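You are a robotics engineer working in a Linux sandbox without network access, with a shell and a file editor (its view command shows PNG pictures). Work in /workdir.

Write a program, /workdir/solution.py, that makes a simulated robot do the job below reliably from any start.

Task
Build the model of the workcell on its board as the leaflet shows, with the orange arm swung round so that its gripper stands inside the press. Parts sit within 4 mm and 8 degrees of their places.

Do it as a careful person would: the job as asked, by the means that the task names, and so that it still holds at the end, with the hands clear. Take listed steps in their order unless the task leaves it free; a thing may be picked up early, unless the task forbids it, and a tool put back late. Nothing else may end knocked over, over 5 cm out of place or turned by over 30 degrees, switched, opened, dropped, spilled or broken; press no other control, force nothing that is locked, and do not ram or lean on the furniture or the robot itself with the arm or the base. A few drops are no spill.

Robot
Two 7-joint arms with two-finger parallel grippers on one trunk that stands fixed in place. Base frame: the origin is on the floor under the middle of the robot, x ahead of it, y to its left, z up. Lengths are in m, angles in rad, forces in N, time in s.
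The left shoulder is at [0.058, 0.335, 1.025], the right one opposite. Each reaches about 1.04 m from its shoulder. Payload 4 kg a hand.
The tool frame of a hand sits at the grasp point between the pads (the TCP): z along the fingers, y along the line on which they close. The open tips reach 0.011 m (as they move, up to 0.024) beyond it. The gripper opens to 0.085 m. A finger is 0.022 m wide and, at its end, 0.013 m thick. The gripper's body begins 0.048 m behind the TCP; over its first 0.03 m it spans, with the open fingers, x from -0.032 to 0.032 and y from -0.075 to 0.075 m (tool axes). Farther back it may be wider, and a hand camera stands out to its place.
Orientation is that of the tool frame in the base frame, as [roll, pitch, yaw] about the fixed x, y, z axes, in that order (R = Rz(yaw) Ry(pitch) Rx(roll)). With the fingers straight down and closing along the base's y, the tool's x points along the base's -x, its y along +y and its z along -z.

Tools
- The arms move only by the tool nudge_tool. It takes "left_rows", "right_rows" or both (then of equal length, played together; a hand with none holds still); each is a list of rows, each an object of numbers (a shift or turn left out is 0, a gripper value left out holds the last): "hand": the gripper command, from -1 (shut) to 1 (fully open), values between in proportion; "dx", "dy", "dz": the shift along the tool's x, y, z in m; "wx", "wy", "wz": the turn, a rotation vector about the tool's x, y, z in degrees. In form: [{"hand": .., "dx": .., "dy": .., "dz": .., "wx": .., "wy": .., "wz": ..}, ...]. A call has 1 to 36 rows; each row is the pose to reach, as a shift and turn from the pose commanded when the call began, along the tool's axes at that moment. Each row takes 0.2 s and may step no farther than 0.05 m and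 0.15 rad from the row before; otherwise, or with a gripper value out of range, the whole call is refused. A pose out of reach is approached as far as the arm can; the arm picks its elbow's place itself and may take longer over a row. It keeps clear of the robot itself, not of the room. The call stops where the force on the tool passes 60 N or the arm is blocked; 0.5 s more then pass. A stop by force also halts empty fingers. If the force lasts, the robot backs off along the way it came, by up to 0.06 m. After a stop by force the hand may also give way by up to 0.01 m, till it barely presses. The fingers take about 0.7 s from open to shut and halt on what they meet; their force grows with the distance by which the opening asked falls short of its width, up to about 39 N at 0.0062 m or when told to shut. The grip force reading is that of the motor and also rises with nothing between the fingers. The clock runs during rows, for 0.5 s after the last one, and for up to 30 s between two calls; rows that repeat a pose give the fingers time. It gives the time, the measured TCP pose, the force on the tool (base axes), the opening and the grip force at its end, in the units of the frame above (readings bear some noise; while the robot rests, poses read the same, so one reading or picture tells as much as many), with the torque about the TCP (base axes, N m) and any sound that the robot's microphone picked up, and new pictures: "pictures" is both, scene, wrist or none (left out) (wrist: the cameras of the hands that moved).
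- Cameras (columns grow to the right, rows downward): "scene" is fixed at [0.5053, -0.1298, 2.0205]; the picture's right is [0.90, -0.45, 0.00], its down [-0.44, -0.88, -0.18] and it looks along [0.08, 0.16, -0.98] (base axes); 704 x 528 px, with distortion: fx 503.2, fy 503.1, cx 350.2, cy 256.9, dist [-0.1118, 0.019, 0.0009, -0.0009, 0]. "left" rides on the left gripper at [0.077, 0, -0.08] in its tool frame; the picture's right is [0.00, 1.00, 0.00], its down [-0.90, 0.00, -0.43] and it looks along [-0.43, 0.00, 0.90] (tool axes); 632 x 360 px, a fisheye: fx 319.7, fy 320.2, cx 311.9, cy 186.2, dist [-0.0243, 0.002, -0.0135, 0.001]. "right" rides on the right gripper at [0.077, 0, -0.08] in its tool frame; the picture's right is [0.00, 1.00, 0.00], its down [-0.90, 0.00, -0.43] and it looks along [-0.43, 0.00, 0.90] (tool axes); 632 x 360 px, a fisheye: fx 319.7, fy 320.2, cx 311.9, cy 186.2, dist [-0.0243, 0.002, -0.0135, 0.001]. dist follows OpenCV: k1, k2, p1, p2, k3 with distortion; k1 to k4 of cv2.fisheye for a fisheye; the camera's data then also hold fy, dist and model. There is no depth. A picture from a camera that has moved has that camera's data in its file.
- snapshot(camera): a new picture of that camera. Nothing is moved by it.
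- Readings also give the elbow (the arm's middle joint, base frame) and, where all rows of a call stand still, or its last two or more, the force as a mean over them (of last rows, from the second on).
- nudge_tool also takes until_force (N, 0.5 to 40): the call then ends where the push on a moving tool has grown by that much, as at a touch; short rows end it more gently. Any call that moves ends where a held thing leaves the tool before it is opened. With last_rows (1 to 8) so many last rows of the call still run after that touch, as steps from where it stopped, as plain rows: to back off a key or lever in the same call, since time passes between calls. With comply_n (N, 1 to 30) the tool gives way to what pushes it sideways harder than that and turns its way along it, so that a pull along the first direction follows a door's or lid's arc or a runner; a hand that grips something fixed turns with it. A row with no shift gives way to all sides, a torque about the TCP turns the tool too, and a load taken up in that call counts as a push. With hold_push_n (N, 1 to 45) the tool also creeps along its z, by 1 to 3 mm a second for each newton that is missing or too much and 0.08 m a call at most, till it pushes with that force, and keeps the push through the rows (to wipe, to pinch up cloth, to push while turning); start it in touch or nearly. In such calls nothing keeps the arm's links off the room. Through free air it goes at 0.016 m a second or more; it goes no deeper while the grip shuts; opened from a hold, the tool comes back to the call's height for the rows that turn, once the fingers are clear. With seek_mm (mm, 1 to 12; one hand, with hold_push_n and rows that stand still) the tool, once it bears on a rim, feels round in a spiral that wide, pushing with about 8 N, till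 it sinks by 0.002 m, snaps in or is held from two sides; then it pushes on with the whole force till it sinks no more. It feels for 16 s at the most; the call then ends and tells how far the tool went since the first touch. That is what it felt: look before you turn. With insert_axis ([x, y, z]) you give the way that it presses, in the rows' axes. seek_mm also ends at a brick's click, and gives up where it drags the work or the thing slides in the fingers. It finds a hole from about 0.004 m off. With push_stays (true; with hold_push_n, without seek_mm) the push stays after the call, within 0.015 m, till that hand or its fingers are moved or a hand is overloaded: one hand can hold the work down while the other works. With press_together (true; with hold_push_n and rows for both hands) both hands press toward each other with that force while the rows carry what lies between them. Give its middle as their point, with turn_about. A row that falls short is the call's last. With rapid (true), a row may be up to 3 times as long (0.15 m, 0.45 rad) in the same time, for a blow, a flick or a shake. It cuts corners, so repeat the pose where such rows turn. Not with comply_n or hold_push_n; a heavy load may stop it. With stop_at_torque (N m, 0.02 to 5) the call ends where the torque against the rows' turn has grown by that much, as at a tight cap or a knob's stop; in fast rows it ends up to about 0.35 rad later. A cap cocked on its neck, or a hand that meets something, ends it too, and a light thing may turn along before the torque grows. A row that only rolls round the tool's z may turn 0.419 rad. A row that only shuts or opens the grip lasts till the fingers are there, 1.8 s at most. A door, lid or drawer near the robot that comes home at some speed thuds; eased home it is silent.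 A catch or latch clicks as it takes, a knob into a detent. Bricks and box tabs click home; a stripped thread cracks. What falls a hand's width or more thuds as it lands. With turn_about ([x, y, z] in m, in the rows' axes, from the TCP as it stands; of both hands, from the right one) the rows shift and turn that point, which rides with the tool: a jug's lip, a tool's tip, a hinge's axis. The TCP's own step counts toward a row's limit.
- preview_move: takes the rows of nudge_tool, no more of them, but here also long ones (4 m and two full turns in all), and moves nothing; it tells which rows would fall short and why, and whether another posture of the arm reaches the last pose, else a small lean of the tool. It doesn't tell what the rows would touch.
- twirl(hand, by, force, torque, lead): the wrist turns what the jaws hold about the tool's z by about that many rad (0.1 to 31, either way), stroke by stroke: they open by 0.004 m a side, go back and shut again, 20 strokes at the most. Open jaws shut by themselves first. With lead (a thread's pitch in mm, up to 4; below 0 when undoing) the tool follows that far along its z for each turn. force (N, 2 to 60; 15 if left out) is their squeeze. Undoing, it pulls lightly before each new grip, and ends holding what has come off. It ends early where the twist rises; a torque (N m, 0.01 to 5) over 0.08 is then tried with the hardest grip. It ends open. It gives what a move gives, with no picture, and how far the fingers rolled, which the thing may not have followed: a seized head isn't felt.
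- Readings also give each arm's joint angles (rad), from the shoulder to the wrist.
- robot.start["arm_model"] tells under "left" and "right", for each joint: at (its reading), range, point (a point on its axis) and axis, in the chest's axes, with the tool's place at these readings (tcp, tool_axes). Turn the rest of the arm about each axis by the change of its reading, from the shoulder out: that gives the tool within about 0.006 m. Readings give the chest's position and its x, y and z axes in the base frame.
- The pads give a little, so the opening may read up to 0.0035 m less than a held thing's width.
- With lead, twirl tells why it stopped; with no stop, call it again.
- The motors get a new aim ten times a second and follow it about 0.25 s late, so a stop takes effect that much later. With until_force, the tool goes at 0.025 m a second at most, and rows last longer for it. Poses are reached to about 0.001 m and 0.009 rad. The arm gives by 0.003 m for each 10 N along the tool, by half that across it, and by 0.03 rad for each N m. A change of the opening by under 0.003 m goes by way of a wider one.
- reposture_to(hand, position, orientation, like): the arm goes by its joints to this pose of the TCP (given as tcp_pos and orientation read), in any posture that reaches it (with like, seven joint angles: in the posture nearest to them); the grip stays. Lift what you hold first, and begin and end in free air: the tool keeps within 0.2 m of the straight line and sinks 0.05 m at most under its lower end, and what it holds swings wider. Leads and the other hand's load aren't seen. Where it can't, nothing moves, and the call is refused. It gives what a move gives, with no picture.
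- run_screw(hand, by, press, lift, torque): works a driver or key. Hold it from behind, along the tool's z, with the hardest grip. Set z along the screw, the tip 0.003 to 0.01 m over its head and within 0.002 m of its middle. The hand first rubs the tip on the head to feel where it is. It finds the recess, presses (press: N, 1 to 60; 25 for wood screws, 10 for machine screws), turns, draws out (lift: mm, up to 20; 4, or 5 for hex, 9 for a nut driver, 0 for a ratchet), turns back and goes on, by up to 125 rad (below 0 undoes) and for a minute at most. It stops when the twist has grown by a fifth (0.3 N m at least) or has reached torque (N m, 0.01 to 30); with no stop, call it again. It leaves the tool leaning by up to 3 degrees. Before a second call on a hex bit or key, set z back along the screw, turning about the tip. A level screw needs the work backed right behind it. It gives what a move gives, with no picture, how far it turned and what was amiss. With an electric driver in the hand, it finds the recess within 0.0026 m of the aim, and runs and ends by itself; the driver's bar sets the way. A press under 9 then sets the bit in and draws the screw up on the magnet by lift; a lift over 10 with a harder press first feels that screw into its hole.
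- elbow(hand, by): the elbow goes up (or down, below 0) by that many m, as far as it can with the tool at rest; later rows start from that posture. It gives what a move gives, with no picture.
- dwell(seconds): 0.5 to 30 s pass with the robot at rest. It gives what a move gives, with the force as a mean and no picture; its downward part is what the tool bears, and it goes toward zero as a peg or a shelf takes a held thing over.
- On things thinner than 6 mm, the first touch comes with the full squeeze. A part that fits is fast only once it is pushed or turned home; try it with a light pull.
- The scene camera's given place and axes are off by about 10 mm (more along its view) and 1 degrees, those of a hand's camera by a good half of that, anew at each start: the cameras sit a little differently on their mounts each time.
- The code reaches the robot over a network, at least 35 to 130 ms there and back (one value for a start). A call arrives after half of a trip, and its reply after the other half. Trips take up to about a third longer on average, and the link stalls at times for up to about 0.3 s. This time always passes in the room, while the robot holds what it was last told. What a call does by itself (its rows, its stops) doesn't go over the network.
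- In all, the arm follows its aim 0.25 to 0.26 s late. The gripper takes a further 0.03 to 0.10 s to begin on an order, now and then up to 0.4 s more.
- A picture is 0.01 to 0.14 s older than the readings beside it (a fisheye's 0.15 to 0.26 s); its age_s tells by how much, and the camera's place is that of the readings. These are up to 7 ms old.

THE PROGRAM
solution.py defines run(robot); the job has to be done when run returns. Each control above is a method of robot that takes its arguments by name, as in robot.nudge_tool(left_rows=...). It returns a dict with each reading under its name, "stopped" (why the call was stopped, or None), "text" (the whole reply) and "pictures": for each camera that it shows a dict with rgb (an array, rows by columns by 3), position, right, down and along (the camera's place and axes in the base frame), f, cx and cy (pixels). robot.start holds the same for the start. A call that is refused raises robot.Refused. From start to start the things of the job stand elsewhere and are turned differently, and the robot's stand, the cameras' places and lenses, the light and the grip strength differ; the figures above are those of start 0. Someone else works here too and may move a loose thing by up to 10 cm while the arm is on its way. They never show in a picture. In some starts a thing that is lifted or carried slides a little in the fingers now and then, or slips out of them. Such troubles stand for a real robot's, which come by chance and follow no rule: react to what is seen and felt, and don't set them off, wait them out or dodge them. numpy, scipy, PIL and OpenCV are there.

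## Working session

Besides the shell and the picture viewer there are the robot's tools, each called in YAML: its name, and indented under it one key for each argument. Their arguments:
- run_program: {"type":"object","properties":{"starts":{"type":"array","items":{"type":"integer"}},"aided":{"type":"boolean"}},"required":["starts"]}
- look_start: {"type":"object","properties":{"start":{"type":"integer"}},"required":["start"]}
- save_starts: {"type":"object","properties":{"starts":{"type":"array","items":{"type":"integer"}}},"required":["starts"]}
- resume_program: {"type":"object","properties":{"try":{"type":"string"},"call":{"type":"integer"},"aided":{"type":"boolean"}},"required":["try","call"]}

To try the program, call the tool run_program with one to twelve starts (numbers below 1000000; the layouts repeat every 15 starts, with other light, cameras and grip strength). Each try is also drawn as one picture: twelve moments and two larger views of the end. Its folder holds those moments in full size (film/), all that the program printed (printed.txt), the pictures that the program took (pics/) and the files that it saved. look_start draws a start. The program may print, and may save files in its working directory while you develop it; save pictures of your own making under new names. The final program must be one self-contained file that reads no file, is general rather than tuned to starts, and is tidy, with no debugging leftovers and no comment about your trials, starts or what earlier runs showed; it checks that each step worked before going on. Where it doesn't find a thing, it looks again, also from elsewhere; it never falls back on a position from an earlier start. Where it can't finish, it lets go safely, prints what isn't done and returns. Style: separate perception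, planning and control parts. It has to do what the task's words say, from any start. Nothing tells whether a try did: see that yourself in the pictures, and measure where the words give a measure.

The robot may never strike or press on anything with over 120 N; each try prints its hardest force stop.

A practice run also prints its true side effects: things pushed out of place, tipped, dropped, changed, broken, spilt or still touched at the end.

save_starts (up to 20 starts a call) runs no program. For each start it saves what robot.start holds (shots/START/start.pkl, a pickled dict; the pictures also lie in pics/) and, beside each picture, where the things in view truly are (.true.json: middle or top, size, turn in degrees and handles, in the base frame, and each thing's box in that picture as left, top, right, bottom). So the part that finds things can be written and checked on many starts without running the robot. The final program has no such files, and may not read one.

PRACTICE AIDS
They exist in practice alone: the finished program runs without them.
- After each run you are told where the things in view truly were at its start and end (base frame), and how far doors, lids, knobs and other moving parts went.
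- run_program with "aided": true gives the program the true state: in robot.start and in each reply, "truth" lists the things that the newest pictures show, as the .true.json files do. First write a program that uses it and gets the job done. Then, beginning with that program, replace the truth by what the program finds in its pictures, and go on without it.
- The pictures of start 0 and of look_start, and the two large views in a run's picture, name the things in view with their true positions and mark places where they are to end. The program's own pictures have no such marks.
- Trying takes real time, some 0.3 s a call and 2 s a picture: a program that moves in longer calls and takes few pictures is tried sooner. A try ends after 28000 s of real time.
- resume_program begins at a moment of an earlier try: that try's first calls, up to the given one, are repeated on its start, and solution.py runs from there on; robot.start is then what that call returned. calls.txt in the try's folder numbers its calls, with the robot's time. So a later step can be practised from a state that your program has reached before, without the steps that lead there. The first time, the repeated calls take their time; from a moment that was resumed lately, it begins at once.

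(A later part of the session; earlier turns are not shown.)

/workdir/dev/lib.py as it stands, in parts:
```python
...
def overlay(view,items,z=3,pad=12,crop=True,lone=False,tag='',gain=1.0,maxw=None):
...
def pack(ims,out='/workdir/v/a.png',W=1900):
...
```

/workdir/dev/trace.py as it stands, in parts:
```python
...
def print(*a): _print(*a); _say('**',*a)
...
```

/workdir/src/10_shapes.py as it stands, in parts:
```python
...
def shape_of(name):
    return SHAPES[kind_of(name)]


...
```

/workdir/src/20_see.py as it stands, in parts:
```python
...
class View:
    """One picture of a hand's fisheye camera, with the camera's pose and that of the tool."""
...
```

View /workdir/runs/011_start3/film.png

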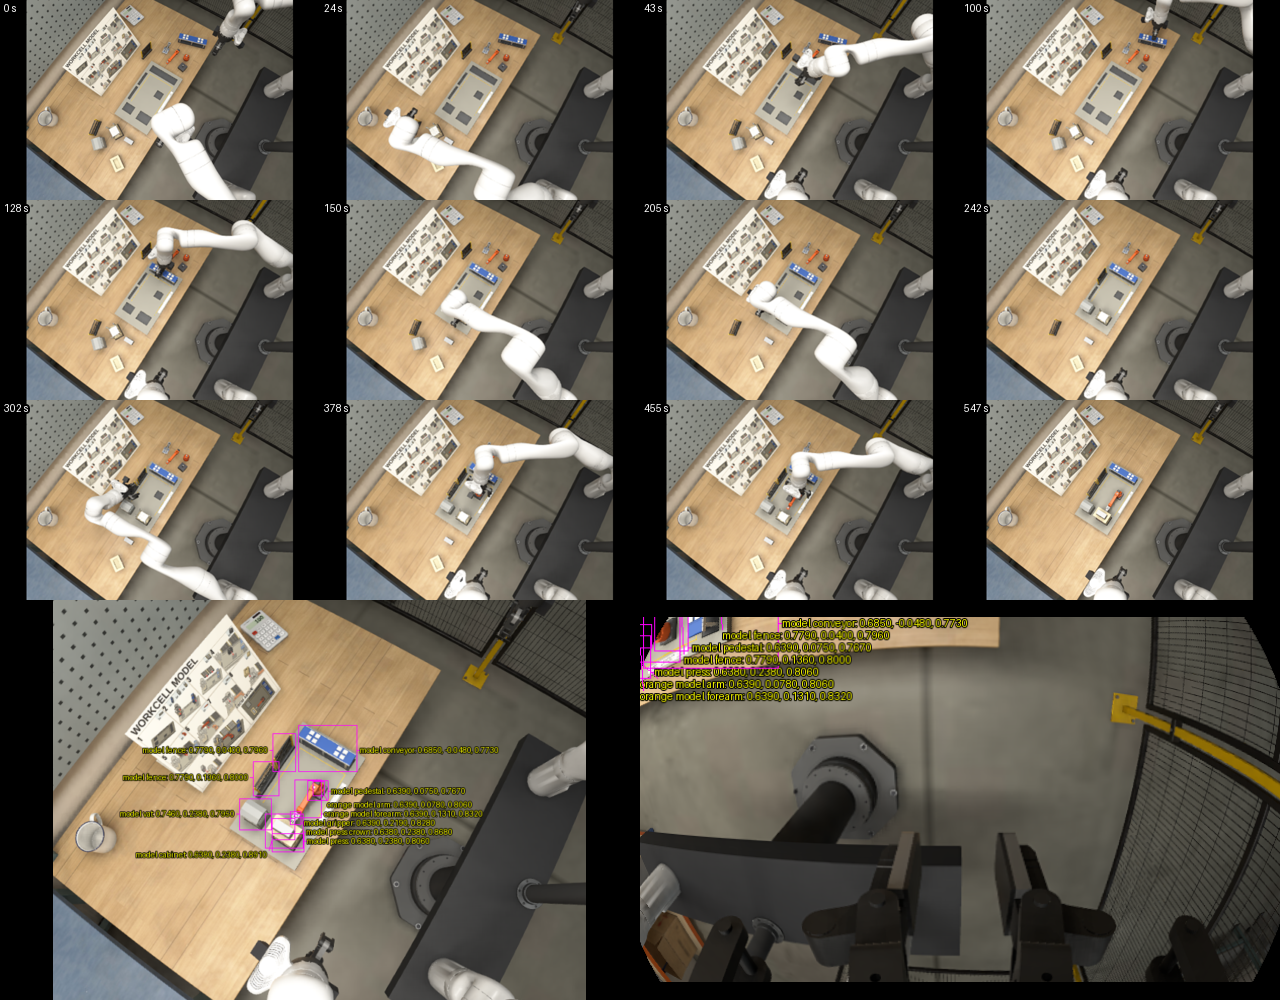

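```bash
cd /workdir/dev && cat > r.py <<'E'
from lib import *
def load(run):
    D=pickle.load(open(glob.glob(f'/workdir/runs/{run}*')[0]+'/log.pkl','rb')); D['by']={d['n']:d for d in D['views']}; return D
def view(d): return View(dict(rgb=d['rgb'],f=d['f'][0],fy=d['f'][1],cx=d['c'][0],cy=d['c'][1],dist=d['bend']),d['tool'],d['gap'],d['pose'])
def show(d,z=1,names=None,lone=True,tag=None):
    v=view(d); items=[(shape_of(n),p) for n,p in (d['poses'] or {}).items() if n not in('board','leaflet') and (names is None or n in names)]
    if d['load']: items.append((shape_of(d['load'][0]),v.pose@d['load'][1]))
    return overlay(v,items,z=z,crop=False,lone=lone,tag=tag or str(d['n']))
def truth(d,word): return [(t['name'],t['centre'],t['size'],t['yaw'],t['tilt']) for t in d['truth'] or () if word in t['name']]
if __name__=='__main__':
    D=load(sys.argv[1]); pack([show(D['by'][int(n)],z=float(sys.argv[2])) for n in sys.argv[3:]],W=1910)
E
python - <<'E'
from r import *
D=load('011_start5')
pack([show(D['by'][n],z=1) for n in (122,130,135,143,152,165,231,247,252)],W=1910)
for n in (231,244,247,252,259): print(n,truth(D['by'][n],'arm'),truth(D['by'][n],'gripper'),truth(D['by'][n],'pedestal'))
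print(truth(D['by'][165],'fence'))
E
```

```text
231 [('orange model arm', [0.64, 0.078, 0.806], [0.043, 0.038, 0.075], -89.0, 1), ('orange model forearm', [0.639, 0.13, 0.833], [0.126, 0.02, 0.017], -89.0, 3)] [('model gripper', [0.754, -0.202, 0.746], [0.086, 0.036, 0.013], -81.0, 0)] [('model pedestal', [0.64, 0.075, 0.767], [0.044, 0.044, 0.043], -90.0, 0)]
244 [('orange model arm', [0.64, 0.078, 0.806], [0.043, 0.038, 0.075], -89.0, 1), ('orange model forearm', [0.639, 0.13, 0.833], [0.126, 0.02, 0.017], -89.0, 3)] [('model gripper', [0.639, 0.218, 0.863], [0.086, 0.036, 0.013], -90.0, 0)] [('model pedestal', [0.64, 0.075, 0.767], [0.044, 0.044, 0.043], -90.0, 0)]
247 [('orange model arm', [0.64, 0.078, 0.806], [0.043, 0.038, 0.075], -89.0, 1), ('orange model forearm', [0.639, 0.13, 0.833], [0.126, 0.02, 0.017], -89.0, 3)] [('model gripper', [0.637, 0.218, 0.853], [0.086, 0.036, 0.013], -90.0, 0)] [('model pedestal', [0.64, 0.075, 0.767], [0.044, 0.044, 0.043], -90.0, 0)]
252 [('orange model arm', [0.64, 0.078, 0.806], [0.043, 0.038, 0.075], -89.0, 2), ('orange model forearm', [0.639, 0.13, 0.832], [0.126, 0.02, 0.017], -89.0, 3)] [('model gripper', [0.637, 0.218, 0.828], [0.086, 0.036, 0.013], -89.0, 5)] [('model pedestal', [0.64, 0.075, 0.767], [0.044, 0.044, 0.043], -90.0, 0)]
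259 [('orange model arm', [0.64, 0.078, 0.806], [0.043, 0.038, 0.075], -89.0, 2), ('orange model forearm', [0.639, 0.13, 0.832], [0.126, 0.02, 0.017], -89.0, 3)] [('model gripper', [0.637, 0.218, 0.828], [0.086, 0.036, 0.013], -89.0, 5)] [('model pedestal', [0.64, 0.075, 0.767], [0.044, 0.044, 0.043], -90.0, 0)]
[('model fence', [0.78, 0.134, 0.8], [0.09, 0.014, 0.1], 90.0, 6), ('model fence', [0.78, 0.039, 0.796], [0.09, 0.014, 0.1], -90.0, 0)]
```

View /workdir/v/a.png

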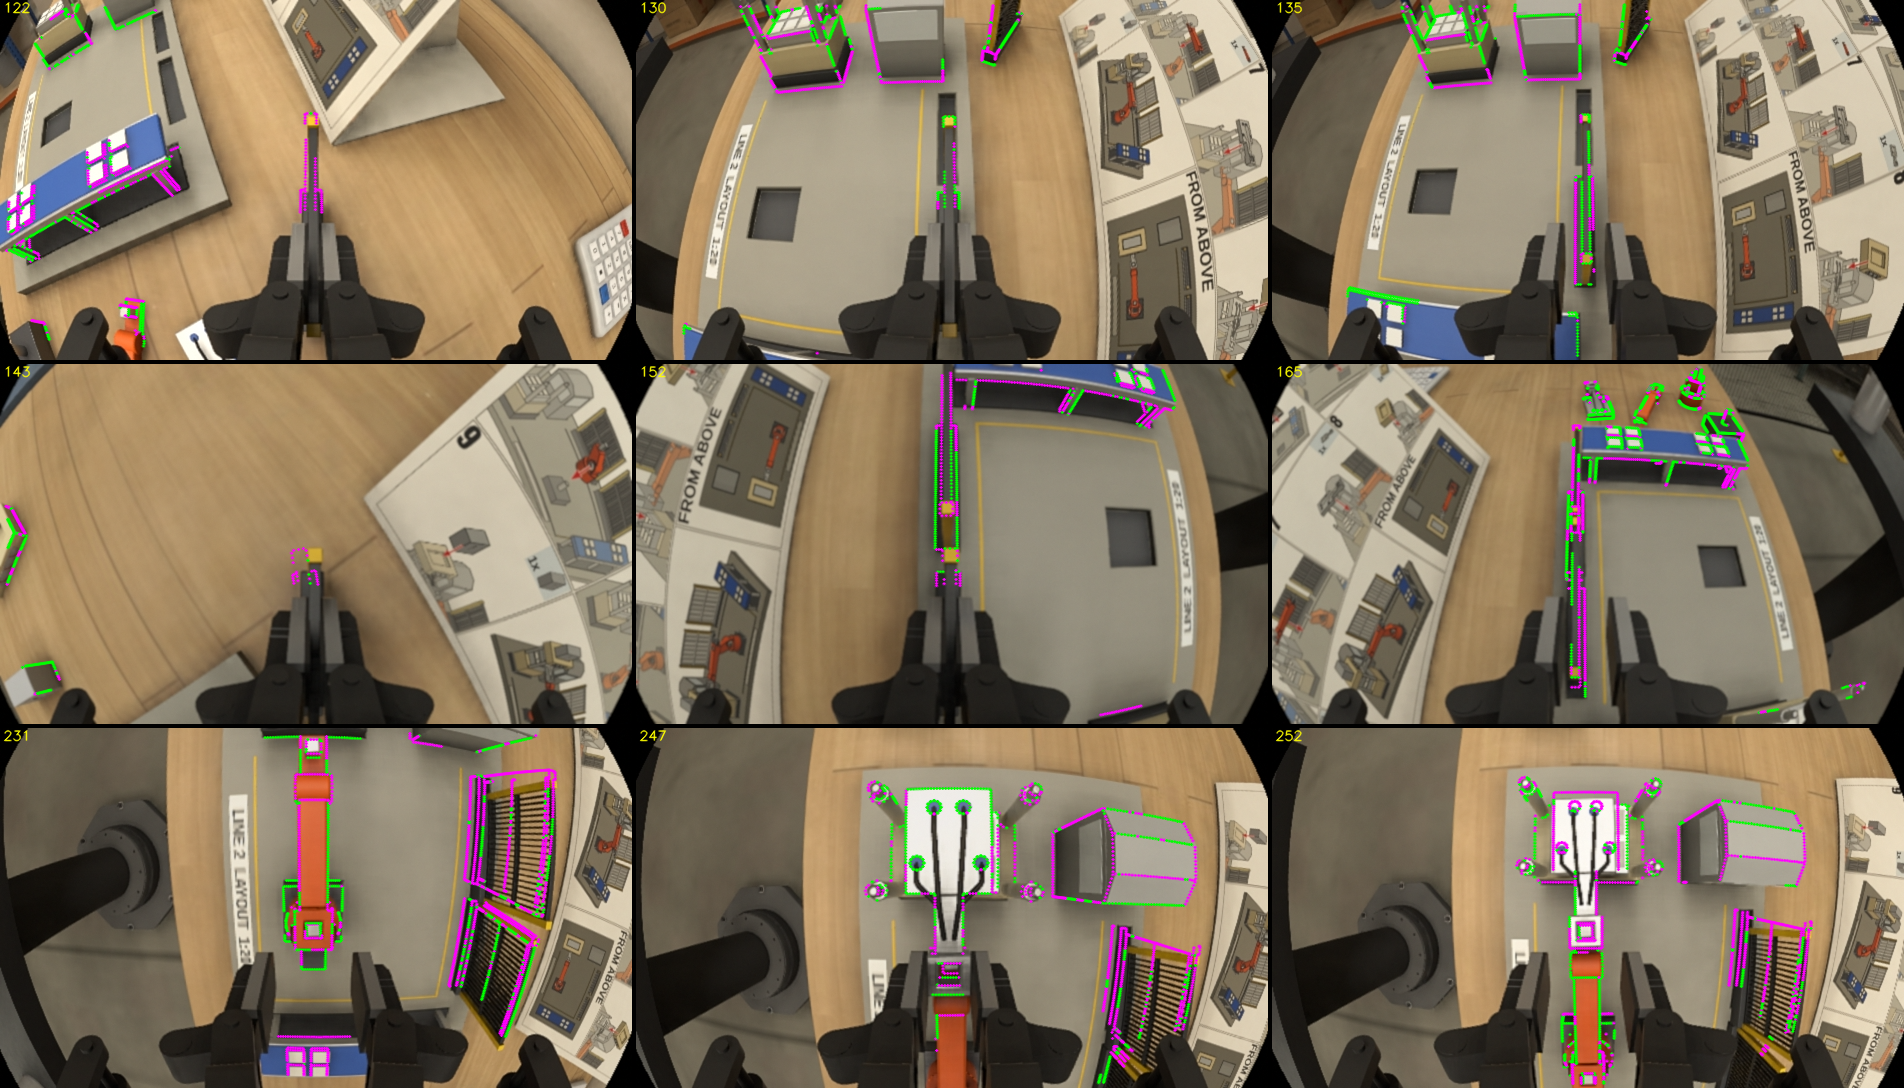

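```bash
cd /workdir && wc -l src/*.py dev/*.py && cat src/00_head.py src/10_shapes.py
```

```text
   103 src/00_head.py
   257 src/10_shapes.py
   198 src/20_see.py
   138 src/25_search.py
   133 src/28_scene.py
   329 src/30_plan.py
   347 src/40_control.py
    59 dev/base.py
     8 dev/c1.py
    61 dev/c2.py
    39 dev/c3.py
    48 dev/c4.py
    40 dev/cam.py
   100 dev/dims.py
    34 dev/lib.py
     8 dev/m1.py
    21 dev/m2.py
    26 dev/meas.py
     5 dev/p0.py
    11 dev/p1.py
    27 dev/p2.py
     8 dev/p3.py
    11 dev/p4.py
    25 dev/q1.py
    12 dev/q2.py
    11 dev/r.py
     8 dev/s1.py
    16 dev/s2.py
    14 dev/s3.py
    21 dev/s4.py
     6 dev/s5.py
    14 dev/s6.py
    19 dev/s7.py
    13 dev/s8.py
    33 dev/s9.py
    10 dev/sheet.py
    20 dev/t1.py
    11 dev/t2.py
    52 dev/trace.py
    58 dev/x_a.py
    34 dev/x_base.py
    45 dev/x_survey.py
  2433 total
"""Builds the workcell model on its layout board, step by step as the leaflet shows.

The file has four parts: the shapes of the things, perception, planning and control.
Poses are 4 x 4 matrices in the base frame, in metres; shapes are written down in millimetres.
"""
import functools
import itertools
from dataclasses import dataclass

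import cv2
import numpy as np
from scipy.ndimage import maximum_filter
from scipy.optimize import least_squares
from scipy.spatial import ConvexHull
from scipy.spatial.transform import Rotation

MM = 0.001
UP = np.array([0.0, 0.0, 1.0])
BENCH = np.array([[0.45, -0.55, 0.68], [1.08, 0.72, 0.82]])  # the space before the robot that is searched


def frame(position=(0, 0, 0), yaw=0.0, rotation=None):
    """A pose from a position, a turn about z in degrees and a rotation that precedes that turn."""
    pose = np.eye(4)
    c, s = np.cos(np.radians(yaw)), np.sin(np.radians(yaw))
    pose[:2, :2] = [[c, -s], [s, c]]
    if rotation is not None:
        pose[:3, :3] = pose[:3, :3] @ rotation
    pose[:3, 3] = position
    return pose


def spin(vector):
    return Rotation.from_rotvec(vector).as_matrix()


def turn_of(rotation):
    return Rotation.from_matrix(rotation[:3, :3]).as_rotvec()


def inverse(pose):
    return frame(-pose[:3, 3] @ pose[:3, :3], rotation=pose[:3, :3].T)


def apply(pose, points):
    return np.asarray(points, float) @ pose[:3, :3].T + pose[:3, 3]


def shifted(pose, shift):
    return frame(pose[:3, 3] + shift, rotation=pose[:3, :3])


def moved(pose, step, pivot):
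    """The pose after a shift step[:3] and a turn step[3:] about the pivot."""
    rotation = spin(step[3:])
    return frame(pivot + step[:3] + rotation @ (pose[:3, 3] - pivot), rotation=rotation @ pose[:3, :3])


def turned(pose, degrees, pivot):
    """The pose after a turn about the upright through the pivot."""
    return moved(pose, np.r_[0, 0, 0, np.radians(degrees) * UP], pivot)


def step_between(start, end):
    """Shift of the origin and rotation vector that lead from one pose to the other."""
    return np.r_[end[:3, 3] - start[:3, 3], turn_of(end[:3, :3] @ start[:3, :3].T)]


def yaw_of(pose):
    return np.degrees(np.arctan2(pose[1, 0] - pose[0, 1], pose[0, 0] + pose[1, 1]))


def tilt_of(pose):
    return np.degrees(np.arccos(np.clip(pose[2, 2], -1, 1)))


def wrap(degrees):
    return (degrees + 180) % 360 - 180


def unit(vectors):
    return vectors / np.maximum(np.linalg.norm(vectors, axis=-1, keepdims=True), 1e-12)


def attitude(heading, swing=(0, 0, 0)):
    """The tool's rotation: fingers down, swung by a rotation vector, and the camera's side turned to a heading."""
    return frame(yaw=heading)[:3, :3] @ spin(swing) @ np.diag([1.0, -1, -1])


def leaning(heading, lean):
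    """The attitude with the fingers leaned toward the camera's side."""
    return attitude(heading, (0, -np.radians(lean), 0))


def heading_and_swing(pose):
    """Undoes attitude."""
    axis = np.cross(-UP, pose[:3, 2])
    swing = unit(axis) * np.arctan2(np.linalg.norm(axis), -pose[2, 2])
    side = spin(-swing) @ pose[:3, 0]
    heading = np.degrees(np.arctan2(side[1], side[0]))
    return heading, swing @ frame(yaw=heading)[:3, :3]


# ======================================================================================
# Shapes
# ======================================================================================

NOTHING, BOARD, POCKET, BLACK, SLATE, GREY, STEEL, WHITE, CREAM, ORANGE, BLUE, YELLOW, BARS, PRINT = range(14)

# The ranges of log brightness, log red to green and log blue to green, each beside that of the bench's wood.
COLOURS = {
    BOARD: ((-0.2, 0.3), (-0.19, -0.11), (0.15, 0.27)), POCKET: ((-1.2, -0.3), (-0.21, -0.08), (0.15, 0.35)),
    BLACK: ((-2.0, -0.7), (-0.2, -0.02), (0.08, 0.35)), SLATE: ((-1.2, 0.0), (-0.2, -0.04), (0.12, 0.35)),
    GREY: ((-0.6, 0.4), (-0.2, -0.06), (0.14, 0.32)), STEEL: ((-0.5, 0.6), (-0.22, -0.05), (0.13, 0.33)),
    WHITE: ((0.2, 0.7), (-0.2, -0.1), (0.2, 0.32)), CREAM: ((-0.4, 0.5), (-0.17, -0.06), (-0.03, 0.14)),
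    ORANGE: ((-1.3, 0.0), (0.3, 0.9), (-0.7, -0.1)), BLUE: ((-1.0, 0.1), (-0.7, -0.3), (0.55, 1.0)),
    YELLOW: ((-0.5, 0.4), (-0.08, 0.14), (-1.2, -0.35)), BARS: ((-1.8, -0.4), (-0.18, 0.06), (-0.05, 0.3)),
    PRINT: ((-0.6, 0.7), (-0.2, -0.08), (0.14, 0.3))}


class Solid:
    """A convex body of one material, given by its corners in mm."""

    def __init__(self, corners, material, smooth=False, crisp=True):
        self.corners = np.asarray(corners, float) * MM
        self.material, self.smooth, self.crisp = material, smooth, crisp
        hull = ConvexHull(self.corners)
        planes, face = np.unique(hull.equations.round(6) + 0.0, axis=0, return_inverse=True)
        self.normals, self.offsets = planes[:, :3], -planes[:, 3]
        self.triangles = self.corners[hull.simplices]
        self.triangle_normals = hull.equations[:, :3]
        face = face.ravel()
        self.edges = [self.corners[np.delete(hull.simplices[i], k)]
                      for i, others in enumerate(hull.neighbors) for k, j in enumerate(others)
                      if i < j and self.normals[face[i]] @ self.normals[face[j]] < 0.9999]

    def depth(self, points):
        """Roughly how far the points lie outside; below zero inside."""
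        return (points @ self.normals.T - self.offsets).max(1)

    def crossing(self, origin, rays):
        """Where the rays go in and out, and by which faces."""
        along = rays @ self.normals.T
        reach = (self.offsets - self.normals @ origin) / np.where(np.abs(along) < 1e-12, 1e-12, along)
        enter, leave = np.where(along <= -1e-12, reach, -np.inf), np.where(along > -1e-12, reach, np.inf)
        first, last, rows = enter.argmax(1), leave.argmin(1), np.arange(len(rays))
        return enter[rows, first], leave[rows, last], first, last


def box(xs, ys, zs, material, **how):
    """A box; a single number stands for a span that is centred on zero."""
    spans = [(-span / 2, span / 2) if np.isscalar(span) else span for span in (xs, ys, zs)]
    return Solid(list(itertools.product(*spans)), material, **how)


def block(x, y, size_x, size_y, zs, material, **how):
    return box((x - size_x / 2, x + size_x / 2), (y - size_y / 2, y + size_y / 2), zs, material, **how)


def disc(a, b, radius):
    count = 24 if radius > 6 else 12
    angles = (np.arange(count) + 0.5) * 2 * np.pi / count
    radius = radius * 2 / (1 + np.cos(np.pi / count))
    return np.c_[a + radius * np.cos(angles), b + radius * np.sin(angles)]


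def post(x, y, radius, zs, material, **how):
    return Solid([(a, b, z) for a, b in disc(x, y, radius) for z in zs], material, smooth=True, **how)


def slab(profile, width, material, **how):
    """An outline in the x-z plane, drawn out along y."""
    return Solid([(x, y, z) for x, z in profile for y in (-width / 2, width / 2)], material, **how)


def both(*values):
    """The values with every choice of signs."""
    return list(itertools.product(*[(-value, value) for value in values]))


class Shape:
    """A union of solids, less some hollows."""

    def __init__(self, solids, hollows=(), spacing=1.5):
        self.solids, self.hollows = solids, hollows
        self.corners = np.vstack([solid.corners for solid in solids])
        self.low, self.high = self.corners.min(0), self.corners.max(0)
        self.middle = (self.low + self.high) / 2
        self.radius = np.linalg.norm(self.corners - self.middle, axis=1).max()
        if spacing:
            self._sample_edges(spacing * MM)
            self._sample_faces(max(3 * MM, 1.5 * spacing * MM))

    def depth(self, points):
        depth = np.min([solid.depth(points) for solid in self.solids], axis=0)
        return np.max([depth] + [-hollow.depth(points) for hollow in self.hollows], axis=0)

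    def _sample_edges(self, spacing):
        points, tangents = [], []
        for solid in [*self.solids, *self.hollows]:
            for start, end in solid.edges if solid.crisp else ():
                count = max(1, int(np.linalg.norm(end - start) / spacing))
                points.append(start + (end - start) * ((np.arange(count) + 0.5) / count)[:, None])
                tangents.append(np.tile(unit(end - start), (count, 1)))
        points, tangents = np.vstack(points), np.vstack(tangents)
        keep = np.abs(self.depth(points)) < 0.1 * MM
        keep &= np.min([solid.depth(points) for solid in self.solids], axis=0) > -0.1 * MM
        self.edge_points, self.edge_tangents = points[keep], tangents[keep]

    def _sample_faces(self, spacing):
        random = np.random.default_rng(0)
        found = []
        for solid, sign in [(solid, 1) for solid in self.solids] + [(hollow, -1) for hollow in self.hollows]:
            sides = solid.triangles[:, 1:] - solid.triangles[:, :1]
            areas = np.linalg.norm(np.cross(sides[:, 0], sides[:, 1]), axis=1) / 2
            which = random.choice(len(areas), int(4 * areas.sum() / spacing ** 2) + 4, p=areas / areas.sum())
            points = np.einsum("ij,ijk->ik", random.dirichlet(np.ones(3), len(which)), solid.triangles[which])
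            found.append(np.c_[points, sign * solid.triangle_normals[which], np.full(len(which), solid.material)])
        found = np.vstack(found)
        outside = self.depth(found[:, :3] + found[:, 3:6] * 0.2 * MM) > 0
        found = found[outside & (self.depth(found[:, :3] - found[:, 3:6] * 0.2 * MM) < 0)]
        found = found[np.unique(np.floor(found[:, :3] / spacing + 0.37), axis=0, return_index=True)[1]]
        self.face_points, self.face_normals, self.face_materials = found[:, :3], found[:, 3:6], found[:, 6].astype(int)

    def rests(self):
        """The poses in which the shape can lie on a level surface at the origin, upright first."""
        centre = self.face_points.mean(0)
        hull = ConvexHull(self.corners)
        rests = [np.eye(4)]
        for plane in np.unique(hull.equations.round(5), axis=0):
            down = plane[:3]
            feet = self.corners[self.corners @ down + plane[3] > -0.3 * MM]
            rotation = Rotation.align_vectors([-UP], [down])[0].as_matrix()
            foot = ConvexHull((feet - centre) @ rotation[:2].T)
            steady = -foot.equations[:, 2].max() > -0.2 * (centre @ down + plane[3])
            if steady and all(rest[2, :3] @ down > -0.98 for rest in rests):
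                rests.append(frame(np.r_[-rotation[:2] @ centre, -plane[3]], rotation=rotation))
        return rests

    def cast(self, pose, origin, rays):
        """For unit rays from one origin: distance, normal, material and smoothness of the first hit."""
        origin, rays = apply(inverse(pose), origin), rays @ pose[:3, :3]
        distance, normal = np.full(len(rays), np.inf), np.zeros((len(rays), 3))
        material, smooth = np.zeros(len(rays), int), np.zeros(len(rays), bool)
        offset = self.middle - origin
        near = np.flatnonzero(offset @ offset - (rays @ offset) ** 2 < self.radius ** 2)
        hollows = [hollow.crossing(origin, rays[near]) for hollow in self.hollows]
        for solid in self.solids if len(near) else ():
            enter, leave, face, _ = solid.crossing(origin, rays[near])
            facing, stuff = solid.normals[face], np.full(len(near), solid.material)
            for hollow, (start, end, _, wall) in zip(self.hollows, hollows):
                through = (start <= enter + 1e-6) & (enter < end)
                enter = np.where(through, end, enter)
                facing[through], stuff[through] = -hollow.normals[wall[through]], hollow.material
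            hit = (enter > 0) & (enter < leave - 1e-6) & (enter < distance[near])
            rows = near[hit]
            distance[rows], normal[rows], material[rows], smooth[rows] = enter[hit], facing[hit], stuff[hit], solid.smooth
        return distance, normal @ pose[:3, :3].T, material, smooth


# The board's frame lies in its top face. Each part's frame lies in its underside, on the axis
# of the foot or socket by which it is fitted, and is parallel to the board's in the finished model.
BOARD_THICKNESS, POCKET_DEPTH, POCKET_PLAY, PAINT = 14, 8, 1.7, (-0.5, 0.02)
POCKETS = {"conveyor": (158, 0, 42, 180), "vat": (-128, 62, 50, 60), "press": (-128, -45, 54, 76),
           "left fence": (-35, 95, 90, 14), "right fence": (70, 95, 90, 14), "pedestal": (35, -45, 44, 44)}

SHAPES = {
    "board": Shape(
        [box(400, 230, (-BOARD_THICKNESS, 0), BOARD), box((-55, 95), (-109.7, -94.8), PAINT, WHITE),
         block(121, -8, 2, 162, PAINT, YELLOW)] + [block(18.5, y, 207, 2, PAINT, YELLOW) for y in (-89, 73)],
        [block(x, y, a + POCKET_PLAY, b + POCKET_PLAY, (-POCKET_DEPTH, 0), POCKET)
         for x, y, a, b in POCKETS.values()], spacing=3),
    "conveyor": Shape(
        [box(42, 180, (0, 3), BLACK), box(41.6, 180, (41, 49), STEEL), box(37.4, 181, (46, 49.6), BLUE)]
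        + [block(x, y, 5.8, 6, (3, 41), STEEL) for x in (-17.9, 17.9) for y in (-79, 0, 79)]
        + [block(x, y, 13, 14, (49.6, 53.3), WHITE) for x, y in both(9, 38.4) + both(9, 58.4)], spacing=2),
    "vat": Shape([slab([(x, z) for x in (-24.9, 24.9) for z in (0, 88)] + [(-10, 98), (10, 98)], 59.6, GREY)],
                 spacing=2),
    "press": Shape(
        [box(53.8, 75.9, (0, 22.5), BLACK), box(49.6, 71.7, (22.5, 55), CREAM), box(43.2, 47, (55, 70.5), STEEL)]
        + [post(x, y, 4, (55, 112), STEEL) for x, y in both(20, 31)]
        + [post(x, y, 2.5, (112, 121), STEEL) for x, y in both(20, 31)], spacing=2),
    "fence": Shape(
        [box(89.6, 14, (0, 16), BLACK), box(80, 4, (94.5, 98), BLACK), box(80, 4, (56, 60.5), BLACK),
         box(80, 4, (16, 28.5), BLACK), box(80, 1.5, (28.5, 94.5), BARS, crisp=False)]
        + [block(x, 0, 5, 5, (16, 99.6), YELLOW) for x in (-42.5, 42.5)]),
    "pedestal": Shape([box(43.8, 43.8, (0, 21), SLATE), post(0, 0, 4.9, (21, 42.5), STEEL)]),
    "arm": Shape(
        [post(0, 0, 18.9, (0, 21.8), ORANGE), slab(disc(3.2, 31.5, 9.7), 25.8, ORANGE, smooth=True),
         slab(disc(3.2, 31.5, 5.6), 29.2, SLATE, smooth=True),
         slab([(-8, 21.8), (12.3, 21.8), (12.3, 33.9), (-6.4, 57.6), (-23.5, 57.6), (-23.5, 52)], 17.5, ORANGE),
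         block(-15, 0, 7.3, 7.3, (57.6, 74.7), STEEL)], spacing=1.2),
    "forearm": Shape(
        [box(21.4, 19.3, (0, 16.5), ORANGE), box((10.7, 23.5), 13.1, (1.6, 14.4), SLATE),
         slab([(-10.7, 0), (-10.7, 14.8), (-68, 12.2), (-68, 0)], 14.3, ORANGE),
         slab(disc(-72.5, 8, 7.5), 17.6, ORANGE, smooth=True), box((-102, -72.5), 13.4, (0, 4.2), ORANGE),
         block(-93, 0, 7.1, 7.1, (4.2, 16.8), STEEL)],
        [box(8.8, 8.8, (0, 16.5), ORANGE)], spacing=1.2),
    "gripper": Shape(
        [box(17.5, 17.5, (0, 12.5), STEEL), box((-33, -8.75), 11.5, (0, 8.4), STEEL),
         box((-77, -33), 35.3, (0, 9), STEEL)]
        + [post(x, y, 2.9, (9, 9.4), BLUE) for x, side in ((-68.7, 6), (-45.5, 13)) for y in (-side, side)],
        [box(9.8, 9.8, (0, 12.5), STEEL)], spacing=1.2),
    "crown": Shape([box(53.8, 79.9, (0, 19.6), CREAM)], [box(25.6, 53.4, (12.6, 19.6), CREAM)]),
    "cabinet": Shape([box(23.6, 51.5, (0, 39.5), GREY)]),
    "leaflet": Shape([Solid([(x, y + back, z) for x in (-210, 210) for y, z in ((-96, 0), (57, 265))
                             for back in (0, 4)], PRINT)], spacing=4),
}


@dataclass
class Joint:
    """How a part is fitted: on which other part, where (mm), and how deep it goes in or on (mm)."""
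    base: str
    place: tuple
    depth: float


# The parts in the order of the leaflet's steps.
JOINTS = {
    **{name: Joint("board", (*POCKETS[name][:2], -POCKET_DEPTH), POCKET_DEPTH)
       for name in ("conveyor", "press", "vat", "right fence", "left fence", "pedestal")},
    "arm": Joint("pedestal", (0, 0, 21), 21.5),
    "forearm": Joint("arm", (-15, 0, 57.6), 17.1),
    "gripper": Joint("forearm", (-93, 0, 4.2), 12.6),
    "crown": Joint("press", (0, 0, 112), 9),
    "cabinet": Joint("crown", (0, 0, 12.6), 7)}

# The turn about z, in degrees, after which a kind of thing is the same again.
PERIODS = {"conveyor": 180, "vat": 180, "press": 180, "fence": 180, "pedestal": 90, "arm": 360, "forearm": 360,
           "gripper": 360, "crown": 180, "cabinet": 180, "leaflet": 360}


def kind_of(name):
    return name.split()[-1]


def shape_of(name):
    return SHAPES[kind_of(name)]


def fingertip(gap):
    """How far the fingertips reach beyond the TCP at an opening."""
    return 0.011 + 0.0545 * (np.sqrt(1 - ((gap / 2 - 0.0044) / 0.0572) ** 2) - 0.746)


def hand_boxes(gap):
    """The hand in its tool frame as rows of lowest and highest corners; fingers first."""
    half, tip = gap / 2 / MM, fingertip(gap) / MM
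    paired = [(-11.5, half, tip - 40, 11.5, half + 13.5, tip),
              (-16, half + 1, tip - 60, 16, half + 35, tip - 38),
              (-20, max(half - 4, 0), -70, 20, half + 22, tip - 52),
              (-9, 60, -92, 9, 78, -33)]
    single = [(-32, -38, -100, 32, 38, -48), (-20, -75, -95, 20, 75, -70), (-42, -42, -350, 42, 42, -95),
              (35, -22, -122, 100, 22, -80), (35, -48, -172, 92, 48, -138), (-60, -22, -124, -30, 22, -80)]
    rows = [row for x0, y0, z0, x1, y1, z1 in paired
            for row in ((x0, y0, z0, x1, y1, z1), (x0, -y1, z0, x1, -y0, z1))]
    return np.array(rows + single).reshape(-1, 2, 3) * MM
```

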